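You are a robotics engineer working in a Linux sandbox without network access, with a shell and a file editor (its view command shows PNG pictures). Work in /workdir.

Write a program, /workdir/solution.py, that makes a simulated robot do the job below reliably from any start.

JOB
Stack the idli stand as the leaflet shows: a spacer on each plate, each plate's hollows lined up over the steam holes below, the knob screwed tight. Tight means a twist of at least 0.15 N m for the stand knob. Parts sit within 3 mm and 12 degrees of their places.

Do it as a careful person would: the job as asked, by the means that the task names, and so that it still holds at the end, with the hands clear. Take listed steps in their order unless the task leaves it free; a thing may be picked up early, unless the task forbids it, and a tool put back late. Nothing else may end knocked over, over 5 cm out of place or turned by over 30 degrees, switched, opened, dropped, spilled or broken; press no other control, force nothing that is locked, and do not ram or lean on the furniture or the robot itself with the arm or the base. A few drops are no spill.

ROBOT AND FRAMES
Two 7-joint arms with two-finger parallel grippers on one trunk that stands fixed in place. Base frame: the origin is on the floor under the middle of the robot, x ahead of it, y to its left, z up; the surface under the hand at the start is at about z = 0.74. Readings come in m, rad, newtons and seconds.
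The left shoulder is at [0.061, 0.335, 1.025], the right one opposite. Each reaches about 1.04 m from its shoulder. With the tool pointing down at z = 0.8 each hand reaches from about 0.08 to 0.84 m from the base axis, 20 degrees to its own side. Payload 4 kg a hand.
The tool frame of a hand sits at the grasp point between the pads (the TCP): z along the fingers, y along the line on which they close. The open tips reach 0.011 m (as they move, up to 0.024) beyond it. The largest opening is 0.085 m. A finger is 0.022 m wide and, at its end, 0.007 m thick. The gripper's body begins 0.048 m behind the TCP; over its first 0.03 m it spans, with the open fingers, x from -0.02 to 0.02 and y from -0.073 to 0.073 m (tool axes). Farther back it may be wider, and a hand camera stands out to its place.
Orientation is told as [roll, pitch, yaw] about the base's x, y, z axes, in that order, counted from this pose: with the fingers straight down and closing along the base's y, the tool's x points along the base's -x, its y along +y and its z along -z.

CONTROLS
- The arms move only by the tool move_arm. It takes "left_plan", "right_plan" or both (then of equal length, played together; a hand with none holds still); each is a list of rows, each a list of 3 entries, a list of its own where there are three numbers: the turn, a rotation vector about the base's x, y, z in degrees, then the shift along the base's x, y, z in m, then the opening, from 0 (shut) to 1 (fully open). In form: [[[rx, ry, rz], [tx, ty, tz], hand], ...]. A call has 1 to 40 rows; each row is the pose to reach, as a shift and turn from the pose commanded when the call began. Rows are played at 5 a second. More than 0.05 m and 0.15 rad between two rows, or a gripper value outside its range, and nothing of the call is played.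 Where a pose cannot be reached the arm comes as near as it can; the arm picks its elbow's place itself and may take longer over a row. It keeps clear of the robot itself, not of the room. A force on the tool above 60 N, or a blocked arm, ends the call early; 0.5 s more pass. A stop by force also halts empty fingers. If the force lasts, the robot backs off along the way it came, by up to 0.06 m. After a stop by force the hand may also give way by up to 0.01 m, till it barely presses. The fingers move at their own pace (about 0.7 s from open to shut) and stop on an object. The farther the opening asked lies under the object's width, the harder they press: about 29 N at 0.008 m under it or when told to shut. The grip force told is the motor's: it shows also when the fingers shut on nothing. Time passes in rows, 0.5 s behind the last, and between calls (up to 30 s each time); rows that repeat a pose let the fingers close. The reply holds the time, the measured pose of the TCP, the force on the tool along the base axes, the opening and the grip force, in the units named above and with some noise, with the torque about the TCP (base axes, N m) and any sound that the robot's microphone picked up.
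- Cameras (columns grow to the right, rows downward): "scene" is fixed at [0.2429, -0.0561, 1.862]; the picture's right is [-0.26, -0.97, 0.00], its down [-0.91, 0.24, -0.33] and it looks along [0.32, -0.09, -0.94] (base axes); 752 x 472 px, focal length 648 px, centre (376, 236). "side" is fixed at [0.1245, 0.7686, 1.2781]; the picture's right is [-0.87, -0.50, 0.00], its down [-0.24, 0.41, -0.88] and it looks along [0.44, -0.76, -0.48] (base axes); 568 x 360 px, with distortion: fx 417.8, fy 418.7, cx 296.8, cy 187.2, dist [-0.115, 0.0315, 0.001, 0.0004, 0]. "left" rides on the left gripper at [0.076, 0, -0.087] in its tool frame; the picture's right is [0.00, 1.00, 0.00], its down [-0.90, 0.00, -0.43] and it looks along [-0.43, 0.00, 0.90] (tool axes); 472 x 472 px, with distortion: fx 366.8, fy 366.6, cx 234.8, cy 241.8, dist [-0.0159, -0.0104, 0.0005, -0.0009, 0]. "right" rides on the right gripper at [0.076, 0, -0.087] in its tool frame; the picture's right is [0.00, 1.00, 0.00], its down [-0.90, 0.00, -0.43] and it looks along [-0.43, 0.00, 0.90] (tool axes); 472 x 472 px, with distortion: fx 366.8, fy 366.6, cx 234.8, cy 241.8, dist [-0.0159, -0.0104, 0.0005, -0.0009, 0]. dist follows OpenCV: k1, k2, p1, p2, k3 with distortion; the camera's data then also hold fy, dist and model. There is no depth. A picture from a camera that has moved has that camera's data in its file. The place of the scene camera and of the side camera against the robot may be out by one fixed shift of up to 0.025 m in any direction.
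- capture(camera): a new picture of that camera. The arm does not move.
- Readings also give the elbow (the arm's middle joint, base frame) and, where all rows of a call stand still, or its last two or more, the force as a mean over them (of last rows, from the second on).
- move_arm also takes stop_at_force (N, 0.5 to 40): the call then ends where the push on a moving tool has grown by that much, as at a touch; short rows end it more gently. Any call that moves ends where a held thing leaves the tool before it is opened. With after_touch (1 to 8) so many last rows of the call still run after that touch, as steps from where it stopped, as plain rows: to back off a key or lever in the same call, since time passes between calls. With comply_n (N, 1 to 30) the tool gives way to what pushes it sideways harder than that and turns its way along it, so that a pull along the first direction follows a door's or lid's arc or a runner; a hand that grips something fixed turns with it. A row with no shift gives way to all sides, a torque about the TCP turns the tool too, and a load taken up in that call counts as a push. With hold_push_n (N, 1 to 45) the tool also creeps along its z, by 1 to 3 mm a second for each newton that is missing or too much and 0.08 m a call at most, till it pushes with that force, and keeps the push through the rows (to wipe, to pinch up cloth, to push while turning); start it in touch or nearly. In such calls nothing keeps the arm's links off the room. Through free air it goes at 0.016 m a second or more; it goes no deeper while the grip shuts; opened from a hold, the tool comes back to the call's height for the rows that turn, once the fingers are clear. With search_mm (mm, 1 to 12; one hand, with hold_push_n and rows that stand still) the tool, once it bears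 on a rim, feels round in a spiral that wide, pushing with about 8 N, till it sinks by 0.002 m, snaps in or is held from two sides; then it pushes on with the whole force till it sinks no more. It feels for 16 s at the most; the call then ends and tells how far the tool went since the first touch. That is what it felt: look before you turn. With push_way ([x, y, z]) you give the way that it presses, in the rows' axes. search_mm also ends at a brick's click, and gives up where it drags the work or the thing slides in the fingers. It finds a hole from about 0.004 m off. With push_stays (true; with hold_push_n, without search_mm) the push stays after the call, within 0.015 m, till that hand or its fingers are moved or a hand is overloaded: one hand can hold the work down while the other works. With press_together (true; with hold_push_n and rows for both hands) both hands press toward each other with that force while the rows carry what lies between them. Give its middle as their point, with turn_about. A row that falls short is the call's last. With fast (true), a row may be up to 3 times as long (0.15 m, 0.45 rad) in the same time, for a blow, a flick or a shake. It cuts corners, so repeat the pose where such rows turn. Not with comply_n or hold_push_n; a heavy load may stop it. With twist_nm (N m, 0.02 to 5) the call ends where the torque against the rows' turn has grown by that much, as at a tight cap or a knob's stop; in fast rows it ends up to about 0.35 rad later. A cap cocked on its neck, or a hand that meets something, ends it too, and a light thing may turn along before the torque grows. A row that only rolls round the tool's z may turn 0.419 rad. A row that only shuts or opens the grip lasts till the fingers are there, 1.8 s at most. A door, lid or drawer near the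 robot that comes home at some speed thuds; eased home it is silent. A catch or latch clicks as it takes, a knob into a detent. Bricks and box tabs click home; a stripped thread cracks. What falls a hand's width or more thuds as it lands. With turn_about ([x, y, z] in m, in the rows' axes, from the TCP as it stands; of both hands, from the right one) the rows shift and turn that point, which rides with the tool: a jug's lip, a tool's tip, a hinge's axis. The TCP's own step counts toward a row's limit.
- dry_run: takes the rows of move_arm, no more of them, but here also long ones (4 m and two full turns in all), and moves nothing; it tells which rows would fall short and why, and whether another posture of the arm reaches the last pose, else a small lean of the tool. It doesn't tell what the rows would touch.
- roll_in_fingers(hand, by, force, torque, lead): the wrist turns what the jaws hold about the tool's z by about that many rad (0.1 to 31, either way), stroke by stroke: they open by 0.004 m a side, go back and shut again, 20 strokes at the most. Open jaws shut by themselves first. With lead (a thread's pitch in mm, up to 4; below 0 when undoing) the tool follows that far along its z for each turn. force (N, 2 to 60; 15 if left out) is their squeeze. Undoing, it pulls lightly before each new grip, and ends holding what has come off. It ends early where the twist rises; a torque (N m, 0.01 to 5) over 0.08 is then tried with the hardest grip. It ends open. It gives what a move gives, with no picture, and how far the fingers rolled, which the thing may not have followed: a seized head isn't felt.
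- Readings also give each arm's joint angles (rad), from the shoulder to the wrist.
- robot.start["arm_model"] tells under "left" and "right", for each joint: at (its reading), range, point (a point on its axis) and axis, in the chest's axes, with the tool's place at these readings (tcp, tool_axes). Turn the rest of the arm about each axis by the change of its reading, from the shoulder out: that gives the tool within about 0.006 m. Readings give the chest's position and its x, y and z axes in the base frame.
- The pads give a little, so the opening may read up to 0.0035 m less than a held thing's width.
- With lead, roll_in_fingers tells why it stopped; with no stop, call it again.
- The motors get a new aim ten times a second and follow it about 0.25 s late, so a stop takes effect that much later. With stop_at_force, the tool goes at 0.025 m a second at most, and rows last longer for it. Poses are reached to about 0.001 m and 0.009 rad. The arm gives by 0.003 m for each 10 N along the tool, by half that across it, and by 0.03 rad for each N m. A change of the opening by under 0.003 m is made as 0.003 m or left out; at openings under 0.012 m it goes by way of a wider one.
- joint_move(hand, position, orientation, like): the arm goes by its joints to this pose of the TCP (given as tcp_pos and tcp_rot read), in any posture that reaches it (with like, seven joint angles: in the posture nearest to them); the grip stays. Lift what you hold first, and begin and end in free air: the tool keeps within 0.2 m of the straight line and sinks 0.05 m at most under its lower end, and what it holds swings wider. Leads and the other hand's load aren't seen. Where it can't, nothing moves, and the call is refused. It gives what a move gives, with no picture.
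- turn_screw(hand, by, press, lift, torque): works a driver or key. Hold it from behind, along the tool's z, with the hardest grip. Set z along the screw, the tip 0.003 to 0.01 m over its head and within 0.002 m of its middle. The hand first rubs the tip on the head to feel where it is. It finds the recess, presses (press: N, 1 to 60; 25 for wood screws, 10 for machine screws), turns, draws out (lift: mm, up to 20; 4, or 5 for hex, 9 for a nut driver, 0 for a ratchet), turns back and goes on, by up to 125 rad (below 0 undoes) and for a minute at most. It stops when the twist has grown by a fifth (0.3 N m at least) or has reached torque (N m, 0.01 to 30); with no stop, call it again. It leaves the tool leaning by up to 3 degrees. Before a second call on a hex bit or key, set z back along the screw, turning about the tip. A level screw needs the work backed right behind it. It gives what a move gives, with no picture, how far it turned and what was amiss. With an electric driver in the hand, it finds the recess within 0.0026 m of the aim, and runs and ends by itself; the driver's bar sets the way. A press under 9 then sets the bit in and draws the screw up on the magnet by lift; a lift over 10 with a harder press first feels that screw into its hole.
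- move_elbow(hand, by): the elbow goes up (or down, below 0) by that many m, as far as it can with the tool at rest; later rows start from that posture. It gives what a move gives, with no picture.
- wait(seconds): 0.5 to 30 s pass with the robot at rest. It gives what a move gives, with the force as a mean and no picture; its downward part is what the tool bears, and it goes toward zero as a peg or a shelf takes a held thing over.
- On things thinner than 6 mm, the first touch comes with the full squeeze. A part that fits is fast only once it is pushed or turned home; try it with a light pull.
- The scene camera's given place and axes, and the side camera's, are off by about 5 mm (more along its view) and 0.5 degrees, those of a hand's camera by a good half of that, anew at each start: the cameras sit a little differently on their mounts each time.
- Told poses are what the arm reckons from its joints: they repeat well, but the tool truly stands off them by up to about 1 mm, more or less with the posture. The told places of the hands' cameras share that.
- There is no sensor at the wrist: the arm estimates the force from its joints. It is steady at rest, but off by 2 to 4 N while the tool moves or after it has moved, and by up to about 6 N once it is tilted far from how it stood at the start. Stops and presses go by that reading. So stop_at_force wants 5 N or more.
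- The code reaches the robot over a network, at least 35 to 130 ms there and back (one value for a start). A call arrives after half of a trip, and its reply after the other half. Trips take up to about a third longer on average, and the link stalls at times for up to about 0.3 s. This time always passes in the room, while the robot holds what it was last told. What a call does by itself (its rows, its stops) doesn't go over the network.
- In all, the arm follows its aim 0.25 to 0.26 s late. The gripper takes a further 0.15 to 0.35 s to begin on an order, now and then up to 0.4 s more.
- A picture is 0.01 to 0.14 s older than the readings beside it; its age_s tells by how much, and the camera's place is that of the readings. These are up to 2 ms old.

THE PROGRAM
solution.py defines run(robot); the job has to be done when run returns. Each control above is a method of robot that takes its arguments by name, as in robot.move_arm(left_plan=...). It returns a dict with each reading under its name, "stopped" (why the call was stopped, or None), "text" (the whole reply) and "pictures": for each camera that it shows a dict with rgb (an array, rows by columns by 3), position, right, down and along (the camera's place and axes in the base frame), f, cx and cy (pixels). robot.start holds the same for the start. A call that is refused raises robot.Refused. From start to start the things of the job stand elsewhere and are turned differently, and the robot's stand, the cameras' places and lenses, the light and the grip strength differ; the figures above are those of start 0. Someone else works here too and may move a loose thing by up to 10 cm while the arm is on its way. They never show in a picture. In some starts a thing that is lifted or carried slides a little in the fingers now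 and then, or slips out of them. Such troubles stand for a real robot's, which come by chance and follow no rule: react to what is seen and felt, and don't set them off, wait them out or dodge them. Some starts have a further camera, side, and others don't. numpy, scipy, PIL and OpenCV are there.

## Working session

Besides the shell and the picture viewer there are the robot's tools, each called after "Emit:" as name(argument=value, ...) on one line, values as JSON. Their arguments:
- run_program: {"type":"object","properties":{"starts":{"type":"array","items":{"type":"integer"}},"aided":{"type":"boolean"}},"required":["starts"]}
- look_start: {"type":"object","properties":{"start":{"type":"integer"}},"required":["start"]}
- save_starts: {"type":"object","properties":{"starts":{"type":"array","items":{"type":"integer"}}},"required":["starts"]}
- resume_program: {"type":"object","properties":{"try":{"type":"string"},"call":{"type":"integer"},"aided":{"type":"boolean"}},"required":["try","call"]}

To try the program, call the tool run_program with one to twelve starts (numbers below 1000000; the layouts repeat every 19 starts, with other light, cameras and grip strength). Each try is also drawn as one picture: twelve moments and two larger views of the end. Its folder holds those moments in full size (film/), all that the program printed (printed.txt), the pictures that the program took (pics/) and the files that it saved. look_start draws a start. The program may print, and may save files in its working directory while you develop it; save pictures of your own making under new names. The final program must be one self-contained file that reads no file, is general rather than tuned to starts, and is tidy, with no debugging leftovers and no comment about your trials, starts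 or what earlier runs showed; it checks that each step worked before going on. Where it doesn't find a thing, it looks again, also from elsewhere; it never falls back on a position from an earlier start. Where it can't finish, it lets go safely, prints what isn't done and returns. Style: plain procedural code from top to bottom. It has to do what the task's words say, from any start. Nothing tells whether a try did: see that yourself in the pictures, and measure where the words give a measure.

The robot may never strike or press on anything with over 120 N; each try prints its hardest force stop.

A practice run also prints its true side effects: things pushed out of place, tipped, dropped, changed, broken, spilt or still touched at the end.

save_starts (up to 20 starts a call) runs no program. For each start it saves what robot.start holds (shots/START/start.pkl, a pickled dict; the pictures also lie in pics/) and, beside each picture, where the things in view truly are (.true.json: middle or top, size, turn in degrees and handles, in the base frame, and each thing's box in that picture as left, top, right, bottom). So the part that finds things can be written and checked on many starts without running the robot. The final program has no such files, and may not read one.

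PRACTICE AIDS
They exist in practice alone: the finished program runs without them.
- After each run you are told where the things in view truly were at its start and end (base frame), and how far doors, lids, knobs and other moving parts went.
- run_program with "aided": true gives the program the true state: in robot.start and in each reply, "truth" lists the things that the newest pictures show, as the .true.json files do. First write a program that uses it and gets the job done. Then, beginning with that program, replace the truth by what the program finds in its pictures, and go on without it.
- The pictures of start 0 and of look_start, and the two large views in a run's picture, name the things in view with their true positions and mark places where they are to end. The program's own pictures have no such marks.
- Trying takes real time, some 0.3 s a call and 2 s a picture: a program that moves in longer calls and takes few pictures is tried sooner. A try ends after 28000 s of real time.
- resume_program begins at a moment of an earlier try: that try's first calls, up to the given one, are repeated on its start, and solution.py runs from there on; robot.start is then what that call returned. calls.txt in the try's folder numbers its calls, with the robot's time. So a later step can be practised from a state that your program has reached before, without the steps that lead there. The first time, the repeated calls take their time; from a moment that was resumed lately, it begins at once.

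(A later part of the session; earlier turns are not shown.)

```bash
cd /workdir && cat src/d_steps.py
```

```text
# ---------------------------------------------------------------- finding the things

def find(view, kind, near=None, reach=0.4):
    return find_plates(view, DECK, near, reach) if kind == "plate" else find_round(view, kind, near, reach)


def find_stand(view, near=None, reach=0.4):
    """Sightings of the stand: its uppermost plate, or its foot while it is bare."""
    if world["stacked"]:
        return find_plates(view, top_deck(world["stacked"]), near, reach)
    return find_round(view, "base", near, reach)


def nearest(sightings, spot, within):
    sightings = [sighting for sighting in sightings if abs(sighting["at"] - spot) < within]
    return min(sightings, key=lambda sighting: abs(sighting["at"] - spot), default=None)


def scan(robot, x):
    """Pictures of the whole table from high up, along a line that far ahead."""
    views = []
    for hand in SIDE:
        poses = [[x, SIDE[hand] * y, world["table"] + 0.36 - 0.3 * max(x - 0.52, 0), SIDE[hand] * 270, lean]
                 for y, lean in ((0.42, -15), (0.36, 0), (0.2, 0), (0.04, 0))]
        travel(robot, hand, poses[0])
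        for pose in poses:
            move(robot, hand, pose)
            views.append(look(robot, hand))
        move(robot, hand, poses[1])
    return views


def merged(sightings, apart):
    """One sighting for each thing, the one seen most steeply: from (view, sighting) pairs."""
    kept = []
    for view, sighting in sorted(sightings, key=lambda pair: slant(pair[0], pair[1]["at"]) - len(pair[1].get("holes", ())) / 6):
        if not nearest(kept, sighting["at"], apart):
            kept.append(sighting)
    return kept


def map_table(views):
    """Note the bare parts of the table, its ends and the leaflet's foot."""
    spots = np.arange(0.15, 1.1, 0.005)[None] + 1j * np.arange(-1, 1, 0.005)[:, None]
    bare = np.any([(tint(colours(view, spots, 0)) > 0.6) & (slant(view, spots) < 1.3) for view in views], 0)
    bare = ndimage.binary_opening(bare, iterations=2)
    across = spots.imag[bare.sum(1) > 20, 0]
    far_side = np.where(bare, spots.real, 0).max(1)[np.abs(spots.imag[:, 0]) < 0.3]
    world.update(ends=(across.min(), across.max()), leaflet=ndimage.median_filter(far_side, 9).min(),
                 room=spots[ndimage.distance_transform_edt(bare) * 0.005 > 0.04])


def take_stock(views):
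    """Note where the stand and the loose parts are.  Returns what is missing."""
    sightings = {kind: [(view, sighting) for view in views for sighting in find(view, kind)] for kind in set(ORDER)}
    plates = merged(sightings["plate"], 0.1)
    stands = [stand for stand in merged([(view, sighting) for view in views for sighting in find_stand(view)], 0.1)
              if not nearest(plates, stand["at"], 0.1)]
    things = plates + [thing for kind in ("spacer", "knob") for thing in merged(sightings[kind], 0.018)
                       if not nearest(plates + stands[:1], thing["at"], 0.07)]
    world["things"] = things
    if stands:
        world["stand"] = stands[0]["at"]
    kinds, wanted = [thing["kind"] for thing in things], ORDER[world["stacked"]:]
    debug("stock", stands and np.round(stands[0]["at"], 4), [(t["kind"], np.round(t["at"], 3)) for t in things])  # DEBUG
    return [kind for kind in set(wanted) if kinds.count(kind) < wanted.count(kind)] + ["stand"] * (not stands)


def survey(robot):
    """Look over the table, from further lines too while something is missing."""
    views = []
    for x in (0.52, 0.42, 0.6):
        views += scan(robot, x)
        if "colour" not in world:
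            world["colour"] = np.median(np.concatenate([chroma(view["rgb"][:280:4, ::4]) for view in views]), (0, 1))
        missing = take_stock(views)
        if not missing:
            break
    map_table(views)
    debug("table", world["ends"], world["leaflet"], missing)  # DEBUG
    expect("stand" not in missing, "the stand is not to be seen")
    return views


def calibrate_cameras(robot):
    """Look at a plate from several sides with each hand, to learn how its camera sits and the table's height."""
    plates = [thing for thing in world["things"] if thing["kind"] == "plate"]
    expect(plates, "no plate is to be seen")
    heights = []
    for hand in SIDE:
        spot = nearest(plates, 0.5 + SIDE[hand] * 0.27j, 1)["at"]
        sightings = []
        for leans, distance, turn in (((-15,), 0.33, 0), ((25, 15), 0.25, 0), ((0, -15), 0.3, 1), ((25, 15, 0), 0.25, 0)):
            poses = sight_poses(hand, spot, DECK, (distance,), leans)
            sameness = np.cos(np.radians(poses[:, 3] - aim[hand]["pose"][3])).clip(-0.3, 1)
            travel_to_best(robot, hand, poses, 2 * turn * sameness - poses[:, 4] / 150)
            view = look(robot, hand)
            plate = nearest(find(view, "plate", spot, 0.04), spot, 0.03)
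            expect(plate, "a plate is no longer where it was")
            sightings.append((view, plate))
        heights.append(calibrate(hand, sightings))
        rest(robot, hand)
    world.update(table=np.mean(heights), calibrated=True)


def see_stand(view):
    """The stand where it was last known to be, or None."""
    return nearest(find_stand(view, world["stand"], 0.03), world["stand"], 0.015)


def measure_stand(robot, hand, yaw):
    """Look at the stand from near by, with the hand turned about as it will be when it works there."""
    for leans in ((0, 10, 20), (-10, 0)):
        poses = sight_poses(hand, world["stand"], stack_height(), (0.26, 0.3, 0.34), leans)
        travel_to_best(robot, hand, poses, np.abs(poses[:, 3] - yaw) / 100)
        stand = see_stand(look(robot, hand))
        if stand:
            world["stand"] = stand["at"]
            debug("stand", np.round(stand["at"], 4), round(stand["yaw"], 1), len(stand.get("holes", [])), true_error("base", stand["at"]))  # DEBUG
            return stand
    raise Setback("the stand is no longer where it was")


# ---------------------------------------------------------------- handling a part

def holds(hand, kind):
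    return abs(reading[hand + "_width"] - GRIP_WIDTH[kind]) < 0.004


def pick_up(robot, hand, thing, pick):
    """Take the thing and lift it a little.  Returns how far its axis lies ahead of the fingertips."""
    kind = thing["kind"]
    travel(robot, hand, shifted(pick, dz=0.1), width=GRIP_WIDTH[kind] + PLAY)
    seen = []
    for dz in (0.1, 0.04):
        go(robot, hand, shifted(pick, dz=dz))
        sighting = nearest(find(look(robot, hand), kind, thing["at"], 0.02), thing["at"], 0.008)
        debug("see", kind, sighting and (true_error(kind, sighting["at"]), round(sighting["yaw"], 1)))  # DEBUG
        expect(sighting, f"a {kind} is no longer where it was")
        seen.append(sighting["at"])
        thing.update(at=np.mean(seen), yaw=sighting["yaw"])
        pick[:2] = thing["at"].real, thing["at"].imag
    go(robot, hand, shifted(pick, dz=0.025))
    move(robot, hand, pick, pace=0.004, stop_at_force=7)
    expect(measured_pose(hand)[2] < pick[2] + 0.002, f"something is in the way beside the {kind}")
    set_fingers(robot, hand, GRIP_WIDTH[kind] - SQUEEZE)
    expect(holds(hand, kind), f"the fingers missed the {kind}")
    world["held"] = (hand, thing, pick)
    ahead = ((thing["at"] - complex(*measured_pose(hand)[:2])) / heading(pick[3])).real
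    world["grip view"] = look(robot, hand)
    debug("picked", kind, round(ahead, 4), reading[hand + "_width"], reading[hand + "_grip_force"], in_hand(hand, kind))  # DEBUG
    go(robot, hand, shifted(pick, dz=0.03), pace=0.015)
    return ahead


def let_go(robot, hand, kind):
    """Open the fingers and draw them back along their length."""
    set_fingers(robot, hand, GRIP_WIDTH[kind] + PLAY)
    world["held"] = None
    pose = measured_pose(hand)
    back = pose - np.r_[0.05 * frame_of(pose)[1][:, 2], 0, 0]
    if pose[2] < world["table"] + COLLAR:
        back = shifted(pose, dz=0.05)
    move(robot, hand, shifted(pose, dz=0.003), back, aloft(back), pace=0.025)


def put_down(robot, hand, thing, pose):
    """Stand the held thing on the table."""
    move(robot, hand, aloft(aim[hand]["pose"]), aloft(pose), shifted(pose, dz=0.025))
    move(robot, hand, shifted(pose, dz=-0.004), pace=0.002, stop_at_force=6)
    thing["at"] = complex(*pose[:2])
    let_go(robot, hand, thing["kind"])


def set_aside(robot, thing):
    """Move a small part to a bare spot where it is easy to take."""
    spots = world["room"]
    gaps = np.min([np.abs(spots - spot) - radius for spot, radius, _ in posts(thing, 1)], 0)
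    dislike = np.abs(spots - thing["at"]) + 2 * np.abs(spots.real - 0.47) + 5 * np.maximum(0.09 - gaps, 0)
    spot = spots[np.argmin(dislike + np.maximum(np.abs(spots.imag) - 0.3, 0))]
    plan = plan_carry([thing], spot, 0)
    expect(plan, f"a {thing['kind']} is out of reach")
    hand, _, pick, place = plan
    pick_up(robot, hand, thing, pick)
    put_down(robot, hand, thing, place)
    rest(robot, hand)


def make_room(robot):
    """Move those small parts away that the next plate would cover or shut in."""
    for thing in world["things"]:
        gap = abs(thing["at"] - world["stand"]) - RADIUS["plate"] - RADIUS[thing["kind"]]
        if thing["kind"] != "plate" and gap < 0.09:
            if gap < 0.008 or not any(ways_to_pick(hand, [thing], LEANS, world["stacked"] + 1) for hand in SIDE):
                set_aside(robot, thing)


def thread_on(robot, hand, kind, over):
    """Feel for the rod with the part's bore, starting from a pose 4 mm over the rod's tip."""
    pecks = [0j] + [radius * heading(turn + 60 * k) for radius, turn in ((0.0026, 0), (0.0045, 30), (0.0052, 0)) for k in range(6)]
    enough = 0.0033 if kind == "knob" else 0.007
    for peck in pecks:
        start = shifted(over, peck * heading(over[3]))
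        go(robot, hand, start, pace=0.01)
        move(robot, hand, shifted(start, dz=-0.017), pace=0.0012, stop_at_force=12)
        expect(holds(hand, kind), f"the {kind} slipped out of the fingers")
        sunk = over[2] - 0.004 - measured_pose(hand)[2]
        debug("peck", np.round(peck * 1000, 1), round(sunk * 1000, 1), in_hand(hand, kind) if peck == 0 else "")  # DEBUG
        if sunk > enough:
            return start
        go(robot, hand, start, pace=0.004)
    raise Setback(f"the {kind} did not go onto the rod")


def seat(robot, hand, kind, place):
    """Guide the threaded part down the rod until it rests on the stack."""
    move(robot, hand, shifted(place, dz=0.007), pace=0.005, stop_at_force=12)
    touched = not move(robot, hand, shifted(place, dz=-0.008), pace=0.0015, stop_at_force=7)
    debug("seat", touched, (measured_pose(hand) - place)[:3] * 1000)  # DEBUG
    expect(touched and abs(measured_pose(hand)[2] - place[2]) < 0.004, f"the {kind} did not come to rest at its height")


def quarter_off(angle):
    """The angle's distance from the nearest multiple of 90 degrees, with its sign."""
    return (angle + 45) % 90 - 45


def add_part(robot, kind):
    """Put the next part on the rod."""
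    if kind == "plate":
        make_room(robot)
    things = [thing for thing in world["things"] if thing["kind"] == kind]
    expect(things, f"no {kind} is to be seen")
    foot = (ROD_TOP - KNOB_LEAD_IN if kind == "knob" else stack_height()) - BELLY[kind]
    wanted_yaw = world["top yaw"] + 45 if kind == "plate" and world["stacked"] else None
    plan = plan_carry(things, world["stand"], foot, LEANS[:3] if kind == "knob" else LEANS, wanted_yaw)
    if plan is None and kind != "plate":
        set_aside(robot, nearest(things, world["stand"], 2))
        return
    expect(plan, f"no {kind} is within reach")
    hand, thing, pick, place = plan

    if kind == "plate":
        stand = measure_stand(robot, hand, place[3])
        watched = see_stand(look(robot, OTHER[hand]))
    ahead = pick_up(robot, hand, thing, pick)
    if wanted_yaw is not None:
        wanted_yaw = stand["yaw"] + 45
        place[3] += quarter_off(wanted_yaw - thing["yaw"] - place[3] + pick[3])
    place[:2] = world["stand"].real, world["stand"].imag
    if kind == "plate":
        go(robot, hand, aloft(pick), aloft(place))
        stand = see_stand(look(robot, OTHER[hand]))
        debug("watch", watched and stand and np.round((stand["at"] - watched["at"]) * 1000, 1))  # DEBUG
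        expect(not watched or stand and abs(stand["at"] - watched["at"]) < 0.004, "the stand is no longer where it was")
        look(robot, hand)
    else:
        go(robot, hand, aloft(pick), shifted(aloft(place), -0.0022 * place[4] * heading(place[3])))
        stand = see_stand(look(robot, hand))
        expect(stand, "the stand is no longer where it was")
        debug("stand", np.round(stand["at"], 4), round(stand["yaw"], 1), len(stand.get("holes", [])), true_error("base", stand["at"]))  # DEBUG
        world["stand"] = stand["at"]
    debug("carried", in_hand(hand, kind))  # DEBUG
    place = shifted(place, world["stand"] - ahead * heading(place[3]) - complex(*place[:2]))

    over = shifted(place, dz=ROD_TOP + 0.004 - foot - BELLY[kind])
    go(robot, hand, aloft(over), over, pace=0.02)
    place[:2] = thread_on(robot, hand, kind, over)[:2]
    if kind != "knob":
        seat(robot, hand, kind, place)
    let_go(robot, hand, kind)
    world["things"] = [other for other in world["things"] if other is not thing]
    world["stacked"] += 1
    world["stand"] = complex(*place[:2])
    if kind == "plate":
        world["top yaw"] = measure_stand(robot, hand, place[3])["yaw"]
        debug("yaw off", wanted_yaw and quarter_off(world["top yaw"] - wanted_yaw))  # DEBUG
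    rest(robot, hand)


# ---------------------------------------------------------------- the knob

def plan_strokes():
    """How best to turn the knob: the hand, its pose at a stroke's beginning, and the stroke in degrees."""
    best, best_cost = None, np.inf
    for hand, stroke in itertools.product(SIDE, (270, 180, 120, 90, 60)):
        poses = np.concatenate([grip_poses("knob", world["stand"], ROD_TOP - KNOB_LEAD_IN, yaws_of(hand), lean) for lean in (0, 10, 20)])
        costs = route_costs(hand, poses, shifted(poses, turn=-stroke)) + 150 / stroke + poses[:, 4] / 20
        if costs.min() < best_cost:
            best, best_cost = (hand, poses[costs.argmin()], stroke), costs.min()
    debug("strokes", best, best_cost)  # DEBUG
    expect(best, "the knob is out of reach")
    return best


def twist(robot, hand):
    """The torque with which the knob resists a clockwise turn, give or take the joints' friction."""
    return note(robot.wait(seconds=0.5))[hand + "_torque"][2]


def tighten_knob(robot):
    """Run the knob down in strokes.  The last ones press it down, so that the stand cannot turn along."""
    hand, start, stroke = plan_strokes()
    measure_stand(robot, hand, start[3])
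    start[:2] = world["stand"].real, world["stand"].imag
    travel(robot, hand, shifted(start, dz=0.035), width=GRIP_WIDTH["knob"] + PLAY)
    go(robot, hand, start, pace=0.008)
    swing = 0.135 if start[4] == 0 else 0.09
    free_travel = ROD_TOP - KNOB_LEAD_IN - COLLAR - 8 * LEVEL
    while world["turned"] < 360 * (free_travel / THREAD_PITCH + 4):
        sunk = min(world["turned"] / 360 * THREAD_PITCH, free_travel)
        pose = shifted(start, dz=-sunk)
        go(robot, hand, pose, swing=0.135)
        set_fingers(robot, hand, GRIP_WIDTH["knob"] - SQUEEZE)
        expect(holds(hand, "knob"), "the knob is not on the rod")
        if sunk + stroke / 360 * THREAD_PITCH < free_travel - 0.0007:
            go(robot, hand, shifted(pose, dz=-stroke / 360 * THREAD_PITCH, turn=-stroke), swing=swing)
            world["turned"] += stroke
            set_fingers(robot, hand, GRIP_WIDTH["knob"] + PLAY)
            knob_state(robot, hand)  # DEBUG
            continue
        go(robot, hand, shifted(pose, dz=-0.009), pace=0.003, pressing=True)
        twists = [0.0]
        for turn in range(30, stroke + 1, 30):
            go(robot, hand, shifted(pose, dz=-0.009, turn=-turn), swing=swing, pressing=True)
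            world["turned"] += 30
            twists.append(reading[hand + "_torque"][2])
            if np.mean(twists[-2:]) > 0.3:
                break
        loaded = twist(robot, hand)
        debug("pressed", reading[hand + "_ft_force"], np.round(twists, 2), loaded)  # DEBUG
        go(robot, hand, shifted(pose, turn=-turn), pace=0.003, pressing=True)
        set_fingers(robot, hand, GRIP_WIDTH["knob"] + PLAY)
        given = loaded - twist(robot, hand)
        debug("given", given)  # DEBUG
        knob_state(robot, hand)  # DEBUG
        if given > 0.25:
            world["tight"] = given
            let_go(robot, hand, "knob")
            rest(robot, hand)
            return
    raise Setback("the knob does not get tight")


# ---------------------------------------------------------------- the job

def free_hands(robot):
    """Put back what a hand holds, and bring both hands home."""
    if world["held"]:
        hand, thing, pick = world["held"]
        if holds(hand, thing["kind"]):
            move(robot, hand, aloft(aim[hand]["pose"]), pace=0.015)
            put_down(robot, hand, thing, pick)
        world["held"] = None
    for hand in sorted(SIDE, key=lambda hand: abs(aim[hand]["pose"][1])):
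        set_fingers(robot, hand, min(reading[hand + "_width"] + PLAY, FULL_OPENING))
        go_home(robot, hand)


def run(robot):
    note(robot.start)
    world.update(table=0.74, stacked=0, turned=0, held=None, tight=None, calibrated=False)
    for hand in SIDE:
        mount[hand] = np.zeros(6)
        aim[hand] = {"pose": np.zeros(5), "width": FULL_OPENING}
        take_aim(hand)
    for _ in range(4):
        try:
            free_hands(robot)
            views = survey(robot)
            if not world["calibrated"]:
                calibrate_cameras(robot)
                take_stock(views)
                map_table(views)
            for hand in SIDE:
                rest(robot, hand)
            while world["stacked"] < len(ORDER):
                add_part(robot, ORDER[world["stacked"]])
            tighten_knob(robot)
            print(f"Done: the stand is stacked and the knob tightened with {world['tight']:.2f} N m.")
            return
        except (Setback, robot.Refused) as setback:
            print(f"Setback: {setback}.")
            dump_truth(robot)  # DEBUG
    free_hands(robot)
    print("Not done:", ", ".join(ORDER[world["stacked"]:] + ["tightening the knob"]))
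```

```bash
cd /workdir && cat lg.py && ls runs runs/013_start3 && ls shots && cat runs/013_start3/printed.txt | cut -c1-260
```

```text
import pickle,cv2,numpy as np,sys,glob
def load(run):
    L=pickle.load(open(glob.glob(f'runs/{int(run):03d}_*')[0]+'/log.pkl','rb'))
    for e in L: e['pic']['rgb']=cv2.imdecode(e['pic']['png'],1)
    return L
def sheet(ims,out,cols=4,scale=1.0):
    ims=[cv2.resize(i,None,fx=scale,fy=scale,interpolation=cv2.INTER_AREA if scale<1 else cv2.INTER_CUBIC) for i in ims]
    while len(ims)%cols: ims.append(np.zeros_like(ims[0]))
    cv2.imwrite(out,np.vstack([np.hstack(ims[i:i+cols]) for i in range(0,len(ims),cols)]))
if __name__=='__main__':
    L=load(sys.argv[1]); pats=sys.argv[2].split(','); ims=[]
    for k,e in enumerate(L):
        if any((p==str(k)) if p.isdigit() else (p in e['tag']) for p in pats):
            im=e['pic']['rgb'][:,:,::-1].copy(); cv2.putText(im,f"{k} {e['hand'][0]} {e['tag']}",(4,465),0,0.7,(0,255,255),2); ims.append(im)
    sheet(ims,'v/m.png',int(sys.argv[3]) if len(sys.argv)>3 else 4,float(sys.argv[4]) if len(sys.argv)>4 else 0.75)
runs:
002_start3
003_start3
004_start3
005_start3
006_start4
007_start4
008_start4
009_start4
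010_start4
011_start4
012_start4
013_start3

runs/013_start3:
calls.txt
film
film.png
log.pkl
pics
printed.txt
solution.py
0
1
10
11
12
13
14
15
16
17
18
2
3
4
5
6
7
8
9
[50] stock (0.4941-0.0398j) [('plate', (0.549-0.251j)), ('plate', (0.47-0.465j)), ('plate', (0.417+0.414j)), ('plate', (0.534+0.152j)), ('spacer', (0.637-0.084j)), ('spacer', (0.358-0.12j)), ('spacer', (0.369-0.176j)), ('spacer', (0.299-0.282j)), ('knob', (0.3
[50] table (-0.6849999999999997, 0.6350000000000016) 0.6900000000000005 []
[77] calibrated left [-0.6461  2.7788  0.0446] [-0.06    0.1565 -0.0516] [0.5351 0.148  1.5349 0.0003] [0.0497 0.1712]
[96] calibrated right [-0.119   0.3552 -6.2815] [-0.26   -0.2566  0.4889] [ 0.5498 -0.2501  1.1335  0.0006] [0.0477 0.1255]
[104] stock (0.4948-0.0388j) [('plate', (0.55-0.251j)), ('plate', (0.471-0.463j)), ('plate', (0.418+0.411j)), ('plate', (0.535+0.149j)), ('spacer', (0.639-0.085j)), ('spacer', (0.357-0.119j)), ('spacer', (0.368-0.174j)), ('spacer', (0.296-0.28j)), ('knob', (0.
[115] plan plate 0.74 ('left', array([  0.535 ,   0.1486,   0.7575, 240.    ,  37.    ]), array([  0.4948,  -0.0388,   0.7735, 240.    ,  37.    ]))
[118] stand (0.4954-0.0381j) 0.0 0 (0.4-0.1j)
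[122] see plate ((0.2+0.7j), 88.0)
[124] see plate ((0.4+0.5j), 88.0)
[129] picked plate 0.0001 0.0178 32.5 ((0.7+0.2j), -3.6, 'tilt', 0, 'yaw', 208)
[134] watch -0j
[134] carried ((0.9-0.1j), -3.1, 'tilt', 0, 'yaw', 208)
[140] peck 0j 13.0 ((1.1+0.2j), -3.4, 'tilt', 0, 'yaw', 208)
[149] seat True [ 0.2017 -0.4337 -0.0241]
[156] stand (0.4951-0.039j) 88.2 12 (0.1+0j)
[156] yaw off None
[158] plan spacer 0.74 ('right', array([   0.3567,   -0.119 ,    0.7435, -240.    ,   37.    ]), array([   0.4951,   -0.039 ,    0.7875, -240.    ,   37.    ]))
[162] see spacer ((0.3-0.3j), 0.0)
[164] see spacer ((0.1-0.3j), 0.0)
[169] picked spacer 0.0002 0.0178 32.6 ((0.6-0.1j), 4.9, 'tilt', 0, 'yaw', 188)
[173] stand (0.4955-0.0397j) 88.1 10 (0.5-0.7j)
[173] carried ((1-0.5j), 5.0, 'tilt', 0, 'yaw', 188)
[181] peck 0j 12.7 ((0.8-0.2j), 5.3, 'tilt', 0, 'yaw', 188)
[188] seat True [ 0.4281  0.0018 -0.2179]
[195] plan plate 0.76 ('right', array([   0.5495,   -0.2508,    0.7575, -240.    ,   25.    ]), array([   0.4956,   -0.0399,    0.8055, -261.7667,   25.    ]))
[198] stand (0.4955-0.0395j) 88.1 12 (0.5-0.5j)
[201] see plate ((-0.1-0.6j), 65.0)
[202] see plate ((-0.4+0.2j), 64.9)
[208] picked plate 0.0003 0.0181 32.7 ((0.4-0.3j), -3.8, 'tilt', 0, 'yaw', 305)
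[212] watch (-0+0j)
[212] carried ((-0.1-0.3j), -3.4, 'tilt', 0, 'yaw', 305)
[219] peck 0j 13.1 ((-0.3+0j), -3.4, 'tilt', 0, 'yaw', 305)
[226] seat True [-0.2359  0.1992  0.1272]
[232] stand (0.4953-0.0398j) 42.9 11 (0.3-0.8j)
[232] yaw off -0.12014038902680113
[235] plan spacer 0.71 ('right', array([   0.3685,   -0.174 ,    0.7435, -225.    ,   25.    ]), array([   0.4953,   -0.0398,    0.8195, -225.    ,   25.    ]))
[239] see spacer (-0.7j, 0.0)
[241] see spacer ((-0.1-0.7j), 0.0)
[246] picked spacer -0.0005 0.0178 32.9 ((-0.7-0.3j), 4.9, 'tilt', 0, 'yaw', 224)
[251] stand (0.4953-0.0401j) 43.0 10 (0.3-1.1j)
[251] carried ((-0+0.6j), 5.1, 'tilt', 0, 'yaw', 225)
[258] peck 0j 13.1 ((-0.4+0.1j), 4.6, 'tilt', 1, 'yaw', 223)
[264] seat True [ 0.3803  0.272  -0.1782]
[271] plan plate 1.2 ('right', array([   0.4707,   -0.4632,    0.7575, -270.    ,   25.    ]), array([   0.4949,   -0.0397,    0.8375, -207.6717,   25.    ]))
[274] stand (0.4951-0.0399j) 43.0 11 (0.1-0.9j)
[279] see plate (0.2j, 25.6)
[280] see plate None
Setback: a plate is no longer where it was.
[280] TRUTH [('base', [0.495, -0.039, 0.824], 91.0, 0), ('plate', [0.495, -0.039, 0.77], 88.0, 0), ('spacer', [0.496, -0.039, 0.792], -52.0, 0), ('plate', [0.495, -0.04, 0.802], 43.0, 0), ('spacer', [0.297, -0.279, 0.748], -135.0, 0), ('plate', [0.418, 0.41, 0
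[313] stock (0.4952-0.039j) [('plate', (0.432-0.425j)), ('plate', (0.417+0.41j)), ('spacer', (0.638-0.085j)), ('spacer', (0.297-0.28j)), ('knob', (0.329+0.015j))]
[313] table (-0.6849999999999997, 0.6300000000000014) 0.6900000000000005 []
[326] plan plate 1.14 ('right', array([   0.4324,   -0.4253,    0.7575, -195.    ,   25.    ]), array([   0.4952,   -0.039 ,    0.8375, -222.3875,   25.    ]))
[329] stand (0.4949-0.0398j) 43.0 10 (-0.1-0.8j)
[334] see plate ((-0.1-0.7j), 25.3)
[335] see plate ((-0.5-0.7j), 25.3)
[340] picked plate -0.0001 0.0181 32.4 ((-0.5+0.2j), -3.3, 'tilt', 0, 'yaw', 310)
[346] watch (0.1-0.1j)
[346] carried ((0.4-0.5j), -3.1, 'tilt', 0, 'yaw', 310)
[353] peck 0j 13.0 ((-0.7-0.1j), -3.5, 'tilt', 0, 'yaw', 310)
[358] seat True [-0.2577  0.2768 -0.0765]
[364] stand (0.4947-0.0397j) 87.9 9 (-0.3-0.7j)
[364] yaw off -0.047802459052078916
[367] plan spacer 1.01 ('right', array([   0.2967,   -0.2798,    0.7435, -195.    ,   25.    ]), array([   0.4947,   -0.0397,    0.8515, -225.    ,   25.    ]))
[373] see spacer ((0.3-0.5j), 0.0)
[374] see spacer ((0.2-0.7j), 0.0)
[380] picked spacer 0.0002 0.0181 33.2 ((0.4+0.3j), 4.1, 'tilt', 0, 'yaw', 60)
[385] stand (0.4949-0.0396j) 87.9 9 (-0.1-0.6j)
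[385] carried ((0.2+0.6j), 4.4, 'tilt', 0, 'yaw', 60)
[392] peck 0j 13.2 ((0.9-0.5j), 4.7, 'tilt', 0, 'yaw', 60)
[397] seat True [0.0563 0.1121 0.2253]
[404] plan plate 1.25 ('left', array([  0.4174,   0.4105,   0.7575, 225.    ,  15.    ]), array([  0.4951,  -0.0398,   0.8695, 208.8508,  15.    ]))
[407] stand (0.495-0.0393j) 88.0 11 -0.3j
[412] see plate ((-0.4+0.4j), 59.1)
[414] see plate ((-0.5+0.4j), 59.1)
[419] picked plate 0.0003 0.0181 32.8 ((1+0.1j), -3.0, 'tilt', 0, 'yaw', 194)
[425] watch -0j
[425] carried ((0.4+0.4j), -3.4, 'tilt', 0, 'yaw', 194)
[432] peck 0j 13.3 ((0.3+0j), -3.1, 'tilt', 0, 'yaw', 194)
[436] seat True [ 0.8329 -0.0608 -0.0025]
[442] stand (0.4954-0.0399j) 43.3 11 (0.4-0.9j)
[442] yaw off 0.2553780375109511
[445] plan spacer 1.22 ('right', array([   0.6385,   -0.0853,    0.7435, -240.    ,   15.    ]), array([   0.4954,   -0.0399,    0.8835, -210.    ,   15.    ]))
[449] see spacer ((-0.1-0.3j), 0.0)
[450] see spacer ((0.1+0.1j), 0.0)
[456] picked spacer 0.0001 0.017 32.7 ((0.2+0.2j), 4.5, 'tilt', 0, 'yaw', 253)
[460] stand (0.4952-0.0402j) 43.2 9 (0.2-1.2j)
[460] carried ((0.7+0.3j), 4.5, 'tilt', 0, 'yaw', 253)
[467] peck 0j 13.1 ((0.7+0.3j), 4.6, 'tilt', 0, 'yaw', 253)
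[471] seat True [ 0.5078  0.3458 -0.3939]
[478] plan knob 0.6 ('right', array([   0.329 ,    0.0147,    0.7495, -255.    ,    0.    ]), array([   0.4953,   -0.0402,    0.9125, -285.    ,    0.    ]))
[483] see knob ((0.3-1.1j), 0.0)
[485] see knob ((0.2-0.8j), 0.0)
[490] picked knob -0.0001 0.0314 31.5 ((-0.1+0j), 5.9, 'tilt', 0, 'yaw', 121)
[494] stand (0.4952-0.0398j) 43.3 6 (0.2-0.8j)
[494] carried ((-0.1-0.1j), 5.8, 'tilt', 0, 'yaw', 121)
[501] peck 0j 4.2 ((0.7+0.2j), 5.7, 'tilt', 0, 'yaw', 121)
[507] strokes ('left', array([  0.4952,  -0.0397,   0.9125, 240.    ,   0.    ]), 270) 0.8427649728101746
[510] stand (0.4953-0.0393j) 43.3 12 (0.3-0.3j)
[527] knob 270 ([0.495, -0.039, 0.918], -74.0) ([0.495, -0.039], 91.0) [88.0, 43.0, 88.0, 43.0]
[548] knob 540 ([0.495, -0.039, 0.917], 16.0) ([0.495, -0.039], 91.0) [88.0, 43.0, 88.0, 43.0]
[568] knob 810 ([0.495, -0.039, 0.916], 106.0) ([0.495, -0.039], 91.0) [88.0, 43.0, 88.0, 43.0]
[589] knob 1080 ([0.495, -0.039, 0.915], -164.0) ([0.495, -0.039], 91.0) [88.0, 43.0, 88.0, 43.0]
[609] knob 1350 ([0.495, -0.039, 0.914], -74.0) ([0.495, -0.039], 91.0) [88.0, 43.0, 88.0, 43.0]
[630] knob 1620 ([0.495, -0.039, 0.913], 16.0) ([0.495, -0.039], 91.0) [88.0, 43.0, 88.0, 43.0]
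[659] pressed [-1.0, 1.9, 12.4] [ 0.   -0.06 -0.06 -0.3  -0.01  0.03  0.13 -0.04  0.04 -0.08] -0.07
[664] given 0.039999999999999994
[664] knob 1890 ([0.496, -0.04, 0.912], 106.0) ([0.496, -0.04], 91.0) [88.0, 43.0, 88.0, 43.0]
[693] pressed [-1.4, 1.8, 13.1] [ 0.   -0.05 -0.19 -0.03  0.1  -0.06 -0.03 -0.1   0.   -0.01] -0.03
[697] given 0.0
[697] knob 2160 ([0.495, -0.039, 0.911], -164.0) ([0.495, -0.039], 90.0) [88.0, 42.0, 87.0, 42.0]
[716] pressed [-3.3, 1.9, 12.2] [0.   0.16 0.42 0.37] 0.29
[720] given 0.35
[720] knob 2250 ([0.495, -0.039, 0.911], 110.0) ([0.495, -0.039], 57.0) [54.0, 9.0, 53.0, 8.0]
Done: the stand is stacked and the knob tightened with 0.35 N m.
```

View /workdir/start0/pics/000_scene.png

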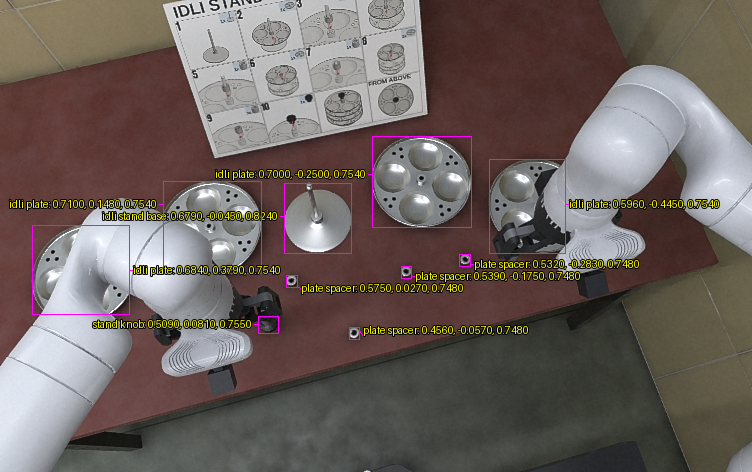

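```bash
cd /workdir && tail -50 runs/013_start3/calls.txt | cut -c1-300; cat src/x_knob.py; ls runs/012_start4; cut -c1-250 runs/012_start4/printed.txt | tail -40
```

```text
341 638.3 s move_arm
342 640.1 s move_arm
343 641.8 s move_arm
344 643.6 s move_arm
345 645.4 s move_arm
346 647.2 s move_arm
347 649.0 s move_arm
348 650.8 s move_arm
349 652.5 s move_arm
350 654.3 s move_arm
351 656.1 s move_arm
352 657.9 s move_arm
353 659.0 s wait
354 660.8 s move_arm
355 662.5 s move_arm
356 663.6 s wait
357 663.7 s capture
358 668.1 s move_arm
359 672.3 s move_arm
360 673.9 s move_arm
361 675.6 s move_arm
362 677.4 s move_arm
363 679.2 s move_arm
364 680.9 s move_arm
365 682.7 s move_arm
366 684.5 s move_arm
367 686.3 s move_arm
368 688.1 s move_arm
369 689.9 s move_arm
370 691.6 s move_arm
371 692.7 s wait
372 694.5 s move_arm
373 696.0 s move_arm
374 697.1 s wait
375 697.2 s capture
376 701.8 s move_arm
377 706.0 s move_arm
378 707.5 s move_arm
379 709.3 s move_arm
380 711.1 s move_arm
381 712.9 s move_arm
382 714.6 s move_arm
383 715.7 s wait
384 717.5 s move_arm
385 719.1 s move_arm
386 720.1 s wait
387 720.2 s capture
388 721.4 s move_arm
389 723.2 s move_arm
390 728.2 s move_arm
def state(robot, hand, tag):
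    r = note(robot.capture(camera="side" if "side" in robot.start.get("pictures", {}) else "scene"))
    T = r["truth"]; T = T["things"] if isinstance(T, dict) else T
    k = [t for t in T if "knob" in t["name"]]; b = [t for t in T if "base" in t["name"]]
    pl = sorted([t for t in T if t["name"] == "idli plate"], key=lambda t: t["centre"][2])
    debug(tag, "knob", k and (k[0]["centre"], k[0]["yaw"]), "base", b and (b[0]["centre"][:2], b[0]["yaw"]), "rel", k and b and (k[0]["yaw"] - b[0]["yaw"]) % 360, [p["yaw"] for p in pl])

def roll(robot, hand, deg, width, step=22, **kw):
    n = int(np.ceil(abs(deg) / step))
    plan = [[[0, 0, deg * k / n], [0, 0, 0], width / 0.085] for k in list(range(1, n + 1)) + [n]]
    y0 = reading[hand + "_joint angles"][6]
    r = note(robot.move_arm(**{hand + "_plan": plan}, **kw))
    debug("roll", deg, kw, "went", round(np.degrees(reading[hand + "_joint angles"][6] - y0)), reading[hand + "_tcp_pos"], reading[hand + "_ft_force"], reading[hand + "_torque"], reading[hand + "_width"], extra_lines(r))
    return r

def run(robot):
    note(robot.start); hand = "left"
    take_aim(hand)
    state(robot, hand, "start")
    def back(deg):
        set_fingers(robot, hand, 0.044)
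        roll(robot, hand, deg, 0.044)
        set_fingers(robot, hand, 0.02)
    for k in range(11):
        r = roll(robot, hand, -180, 0.02, hold_push_n=6)
        state(robot, hand, "stroke %d" % k)
        back(180)
    for j in range(3):
      note(robot.move_arm(left_plan=[[[0, 0, 0], [0, 0, 0], 0.02 / 0.085]] * 6, hold_push_n=30)); debug("   push", reading[hand + "_ft_force"], reading[hand + "_torque"])
      for k in range(8):
        r = roll(robot, hand, -15, 0.02, step=3, hold_push_n=30)
        state(robot, hand, "tight")
      back(120)
      state(robot, hand, "regrip")
calls.txt
film
film.png
pics
printed.txt
solution.py
[288] [  0.552   -0.046    0.9181 125.8694  24.6945] [([0.553, -0.046, 0.824], 0), ([0.555, -0.047, 0.915], 0)]
x 0 True [  0.4  -0.2 -11.2] [0.3 1.5 1.4] 
x -1.2 True [ -0.8  -0.1 -10.9] [2.5 0.  0.2] 
x 1.2 True [  0.9   0.3 -10.8] [-0.4  0.2 -0.4] 
x -1.8 True [ -1.1   0.3 -10.9] [1.7 1.  0.5] 
x 1.8 False [ 2.5  0.4 -5. ] [-1.4 -1.5  8.3] 
x -2.4 True [ -2.8   0.3 -11.2] [ 1.2 -0.4  0.9] 
x 2.4 False [ 2.7 -0.2 -4.9] [-1.7 -1.5 10.6] [([0.55, -0.046, 0.824], 0), ([0.555, -0.046, 0.91], 0)]
x -3.2 True [ -3.   -0.  -10.5] [0.2 0.1 1.7] 
x 3.2 False [ 3.4 -0.2 -5.1] [-1.2 -0.7  9.2] [([0.55, -0.046, 0.824], 0), ([0.556, -0.046, 0.91], 0)]
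y 0 True [-1.   0.2 -6.8] [-2.4 -1.1  5.9] 
y -1.2 True [ -0.3  -1.  -11.6] [-1.8  0.9  0.7] 
y 1.2 True [  0.3   0.5 -12.6] [-0.5 -1.5  0. ] 
y -1.8 True [ -0.5  -1.8 -11.2] [ 1.   1.3 -0.4] 
y 1.8 False [ 0.3  2.  -5.2] [-1.9 -0.1  9.3] 
y -2.4 True [ -0.   -1.9 -10.9] [ 0.4 -0.7  0. ] 
y 2.4 False [ 0.3  2.3 -5. ] [-1.4 -0.5  9.3] [([0.552, -0.047, 0.824], 0), ([0.552, -0.044, 0.91], 0)]
y -3.2 True [ -0.9  -3.2 -10.8] [ 0.4  2.2 -0.2] 
y 3.2 False [-0.2  3.  -5.2] [-2.4  0.1 10.5] [([0.552, -0.048, 0.824], 0), ([0.552, -0.043, 0.91], 1)]
```

```bash
cd /workdir && grep -l "regrip" runs/*/printed.txt; f=$(grep -l "regrip" runs/*/printed.txt | tail -1); cut -c1-330 $f | tail -75
```

```text
runs/009_start4/printed.txt
[480] roll -180 {'hold_push_n': 6} went 164 [0.552, -0.0464, 0.9117] [-1.6, 1.2, 5.3] [0.06, 0.07, -0.04] 0.0312 []
[480] stroke 5 knob ([0.552, -0.046, 0.915], -42.0) base ([0.552, -0.046], 86.0) rel 232.0 [102.0, 57.0, 102.0, 148.0]
[486] roll 180 {} went -163 [0.5522, -0.0461, 0.9078] [0.5, 0.6, -0.4] [0.07, 0.22, 0.12] 0.0445 []
[493] roll -180 {'hold_push_n': 6} went 165 [0.5522, -0.0464, 0.9071] [-1.2, 0.1, 5.1] [0.17, 0.13, 0.09] 0.0315 []
[493] stroke 6 knob ([0.552, -0.046, 0.914], 138.0) base ([0.552, -0.046], 86.0) rel 52.0 [102.0, 57.0, 102.0, 148.0]
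[499] roll 180 {} went -166 [0.5513, -0.0461, 0.9027] [0.4, 0.0, 0.3] [0.13, -0.02, 0.11] 0.0445 []
[506] roll -180 {'hold_push_n': 6} went 163 [0.5523, -0.0464, 0.9007] [-2.0, 2.4, 4.0] [0.1, 0.0, 0.22] 0.0328 []
[506] stroke 7 knob ([0.553, -0.046, 0.914], -42.0) base ([0.553, -0.046], 86.0) rel 232.0 [102.0, 57.0, 102.0, 148.0]
[513] roll 180 {} went -162 [0.5521, -0.0459, 0.894] [0.3, 1.1, -0.8] [-0.18, 0.01, -0.01] 0.044 []
[520] roll -180 {'hold_push_n': 6} went 163 [0.5521, -0.0469, 0.8932] [0.2, 1.3, 5.4] [0.07, -0.31, 0.22] 0.0285 []
[520] stroke 8 knob ([0.552, -0.046, 0.913], 138.0) base ([0.552, -0.046], 86.0) rel 52.0 [102.0, 57.0, 102.0, -17.0]
[526] roll 180 {} went -161 [0.5513, -0.0464, 0.889] [-0.8, 1.3, -0.4] [-0.11, -0.18, 0.06] 0.0445 []
[533] roll -180 {'hold_push_n': 6} went 165 [0.5522, -0.0474, 0.89] [0.1, -0.3, 6.0] [-0.15, 0.07, 0.21] 0.0307 []
[533] stroke 9 knob ([0.552, -0.046, 0.913], -42.0) base ([0.552, -0.046], 86.0) rel 232.0 [102.0, 56.0, 101.0, 170.0]
[539] roll 180 {} went -166 [0.5524, -0.0456, 0.8889] [-0.1, 1.2, 5.1] [-0.03, -0.15, 0.27] 0.0447 []
[546] roll -180 {'hold_push_n': 6} went 163 [0.5522, -0.0474, 0.89] [1.2, -1.3, 5.7] [-0.01, 0.26, 0.01] 0.0305 []
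[546] stroke 10 knob ([0.552, -0.046, 0.912], 138.0) base ([0.552, -0.046], 86.0) rel 52.0 [102.0, 57.0, 102.0, 163.0]
[552] roll 180 {} went -162 [0.5524, -0.0458, 0.8888] [0.7, 0.5, 5.3] [-0.03, -0.07, 0.14] 0.0445 []
[556]    push [-8.0, 3.7, 30.3] [0.25, 0.17, 0.07]
[558] roll -15 {'hold_push_n': 30} went 14 [0.5529, -0.0459, 0.8906] [-5.9, 3.5, 30.6] [-0.01, 0.13, 0.06] 0.0295 []
[558] tight knob ([0.553, -0.047, 0.912], 123.0) base ([0.553, -0.047], 86.0) rel 37.0 [102.0, 57.0, 102.0, -46.0]
[559] roll -15 {'hold_push_n': 30} went 14 [0.5533, -0.046, 0.8905] [-5.6, 4.3, 29.8] [0.15, 0.27, 0.17] 0.0295 []
[559] tight knob ([0.553, -0.047, 0.912], 108.0) base ([0.553, -0.047], 86.0) rel 22.0 [102.0, 57.0, 102.0, -60.0]
[561] roll -15 {'hold_push_n': 30} went 14 [0.5535, -0.0462, 0.8906] [-3.9, 2.7, 28.3] [0.33, -0.08, 0.11] 0.0295 []
[561] tight knob ([0.553, -0.047, 0.912], 93.0) base ([0.553, -0.047], 86.0) rel 7.0 [102.0, 57.0, 102.0, -74.0]
[563] roll -15 {'hold_push_n': 30} went 14 [0.554, -0.0464, 0.8905] [-5.5, 4.2, 31.3] [0.1, -0.16, -0.01] 0.0295 []
[563] tight knob ([0.553, -0.047, 0.912], 78.0) base ([0.553, -0.047], 86.0) rel 352.0 [102.0, 57.0, 102.0, -87.0]
[565] roll -15 {'hold_push_n': 30} went 14 [0.5543, -0.0467, 0.8903] [-3.6, 4.4, 29.5] [-0.4, 0.05, 0.12] 0.0295 []
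[565] tight knob ([0.553, -0.047, 0.912], 63.0) base ([0.553, -0.047], 86.0) rel 337.0 [102.0, 57.0, 102.0, -99.0]
[567] roll -15 {'hold_push_n': 30} went 14 [0.5546, -0.0472, 0.8902] [-2.6, 3.2, 31.0] [-0.2, 0.24, 0.14] 0.0295 []
[567] tight knob ([0.553, -0.047, 0.912], 48.0) base ([0.553, -0.047], 86.0) rel 322.0 [102.0, 57.0, 102.0, -108.0]
[568] roll -15 {'hold_push_n': 30} went 14 [0.5548, -0.0477, 0.89] [-4.9, 3.6, 29.0] [-0.09, -0.14, 0.26] 0.0295 []
[568] tight knob ([0.553, -0.047, 0.912], 33.0) base ([0.553, -0.047], 86.0) rel 307.0 [102.0, 56.0, 102.0, -122.0]
[570] roll -15 {'hold_push_n': 30} went 14 [0.5547, -0.0482, 0.8899] [-3.5, 1.7, 29.3] [-0.38, 0.09, 0.08] 0.0295 []
[570] tight knob ([0.553, -0.047, 0.911], 18.0) base ([0.553, -0.047], 86.0) rel 292.0 [102.0, 56.0, 102.0, -137.0]
[576] roll 120 {} went -109 [0.5549, -0.0449, 0.8878] [-2.1, 3.9, 27.4] [-0.04, -0.01, -0.11] 0.0475 []
[578] regrip knob ([0.553, -0.047, 0.911], 19.0) base ([0.553, -0.047], 86.0) rel 293.0 [102.0, 58.0, 105.0, -19.0]
[580]    push [-1.5, 4.4, 29.9] [0.0, 0.12, -0.02]
[582] roll -15 {'hold_push_n': 30} went 14 [0.5541, -0.046, 0.8903] [-4.7, 3.4, 30.5] [-0.09, -0.15, -0.03] 0.0293 []
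[582] tight knob ([0.553, -0.047, 0.911], 4.0) base ([0.553, -0.047], 86.0) rel 278.0 [102.0, 58.0, 105.0, -33.0]
[583] roll -15 {'hold_push_n': 30} went 14 [0.5543, -0.0465, 0.8902] [-3.7, 4.1, 31.0] [-0.07, 0.19, 0.15] 0.0293 []
[583] tight knob ([0.553, -0.047, 0.911], -11.0) base ([0.553, -0.047], 86.0) rel 263.0 [102.0, 58.0, 104.0, -47.0]
[585] roll -15 {'hold_push_n': 30} went 14 [0.5546, -0.0467, 0.8901] [-1.9, 3.4, 29.4] [-0.18, 0.17, 0.14] 0.0293 []
[585] tight knob ([0.553, -0.047, 0.911], -26.0) base ([0.553, -0.047], 86.0) rel 248.0 [102.0, 57.0, 103.0, -54.0]
[587] roll -15 {'hold_push_n': 30} went 14 [0.5549, -0.047, 0.89] [-2.1, 2.9, 29.7] [0.02, 0.38, 0.06] 0.0293 []
[587] tight knob ([0.553, -0.047, 0.911], -41.0) base ([0.553, -0.047], 86.0) rel 233.0 [102.0, 56.0, 102.0, -55.0]
[589] roll -15 {'hold_push_n': 30} went 14 [0.5551, -0.0474, 0.8899] [-2.8, 1.8, 28.3] [-0.04, 0.23, 0.15] 0.0293 []
[589] tight knob ([0.554, -0.047, 0.911], -55.0) base ([0.554, -0.047], 86.0) rel 219.0 [102.0, 56.0, 102.0, -55.0]
[591] roll -15 {'hold_push_n': 30} went 14 [0.5553, -0.0478, 0.8901] [-0.4, 1.1, 29.1] [-0.29, 0.22, 0.19] 0.0293 []
[591] tight knob ([0.554, -0.047, 0.911], -71.0) base ([0.554, -0.047], 86.0) rel 203.0 [101.0, 56.0, 101.0, -56.0]
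[592] roll -15 {'hold_push_n': 30} went 14 [0.5552, -0.0483, 0.89] [-3.0, 2.3, 29.8] [-0.33, 0.01, 0.16] 0.0293 []
[592] tight knob ([0.554, -0.047, 0.911], -85.0) base ([0.554, -0.047], 86.0) rel 189.0 [101.0, 56.0, 101.0, -56.0]
[594] roll -15 {'hold_push_n': 30} went 14 [0.5552, -0.0487, 0.8898] [-2.6, 1.6, 29.7] [-0.56, 0.07, 0.23] 0.0293 []
[594] tight knob ([0.554, -0.047, 0.911], -100.0) base ([0.554, -0.047], 86.0) rel 174.0 [101.0, 56.0, 101.0, -56.0]
[600] roll 120 {} went -111 [0.5535, -0.0466, 0.8829] [-2.4, 3.9, 23.3] [-0.23, -0.09, 0.12] 0.0493 []
[602] regrip knob ([0.554, -0.047, 0.911], -100.0) base ([0.554, -0.047], 86.0) rel 174.0 [102.0, 56.0, 102.0, -55.0]
[604]    push [-3.7, 2.1, 29.8] [0.1, 0.14, 0.11]
[606] roll -15 {'hold_push_n': 30} went 13 [0.5541, -0.0465, 0.8888] [-3.5, 4.1, 29.5] [-0.06, 0.27, 0.54] 0.0305 []
[606] tight knob ([0.554, -0.047, 0.911], -112.0) base ([0.554, -0.047], 86.0) rel 162.0 [101.0, 56.0, 101.0, -56.0]
[608] roll -15 {'hold_push_n': 30} went 14 [0.5548, -0.0467, 0.889] [-2.6, 2.2, 30.1] [-0.02, 0.26, 0.41] 0.0305 []
[608] tight knob ([0.554, -0.047, 0.911], -126.0) base ([0.554, -0.047], 86.0) rel 148.0 [101.0, 56.0, 101.0, -56.0]
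[610] roll -15 {'hold_push_n': 30} went 14 [0.5553, -0.0467, 0.8889] [-2.1, 1.8, 30.3] [0.11, 0.46, 0.53] 0.03 []
[610] tight knob ([0.554, -0.048, 0.911], -140.0) base ([0.554, -0.048], 85.0) rel 135.0 [101.0, 56.0, 101.0, -57.0]
[611] roll -15 {'hold_push_n': 30} went 14 [0.5555, -0.047, 0.8888] [-0.8, 1.0, 30.7] [-0.05, 0.34, 0.35] 0.03 []
[611] tight knob ([0.554, -0.048, 0.911], -155.0) base ([0.554, -0.048], 85.0) rel 120.0 [101.0, 55.0, 100.0, -57.0]
[613] roll -15 {'hold_push_n': 30} went 14 [0.5558, -0.0475, 0.8887] [0.7, 1.1, 29.7] [-0.07, 0.67, 0.47] 0.03 []
[613] tight knob ([0.554, -0.048, 0.911], -169.0) base ([0.554, -0.048], 85.0) rel 106.0 [101.0, 55.0, 100.0, -58.0]
[615] roll -15 {'hold_push_n': 30} went 14 [0.5559, -0.0479, 0.8886] [-3.0, 0.7, 28.6] [0.02, -0.08, 0.73] 0.03 []
[615] tight knob ([0.554, -0.048, 0.911], 177.0) base ([0.554, -0.048], 85.0) rel 92.0 [101.0, 55.0, 100.0, -58.0]
[617] roll -15 {'hold_push_n': 30} went 14 [0.556, -0.0484, 0.8886] [0.2, 2.4, 30.6] [-0.11, 0.2, 0.57] 0.0305 []
[617] tight knob ([0.554, -0.048, 0.911], 164.0) base ([0.554, -0.048], 85.0) rel 79.0 [100.0, 55.0, 99.0, -59.0]
[619] roll -15 {'hold_push_n': 30} went 13 [0.556, -0.0487, 0.889] [-0.7, -0.2, 29.9] [-0.17, 0.11, 0.51] 0.03 []
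[619] tight knob ([0.554, -0.047, 0.911], 151.0) base ([0.554, -0.048], 84.0) rel 67.0 [100.0, 54.0, 99.0, -59.0]
[624] roll 120 {} went -109 [0.5541, -0.0465, 0.8823] [-3.0, 3.8, 22.1] [-0.14, 0.06, -0.01] 0.05 []
[627] regrip knob ([0.554, -0.048, 0.911], 152.0) base ([0.554, -0.048], 85.0) rel 67.0 [100.0, 55.0, 99.0, -59.0]
```

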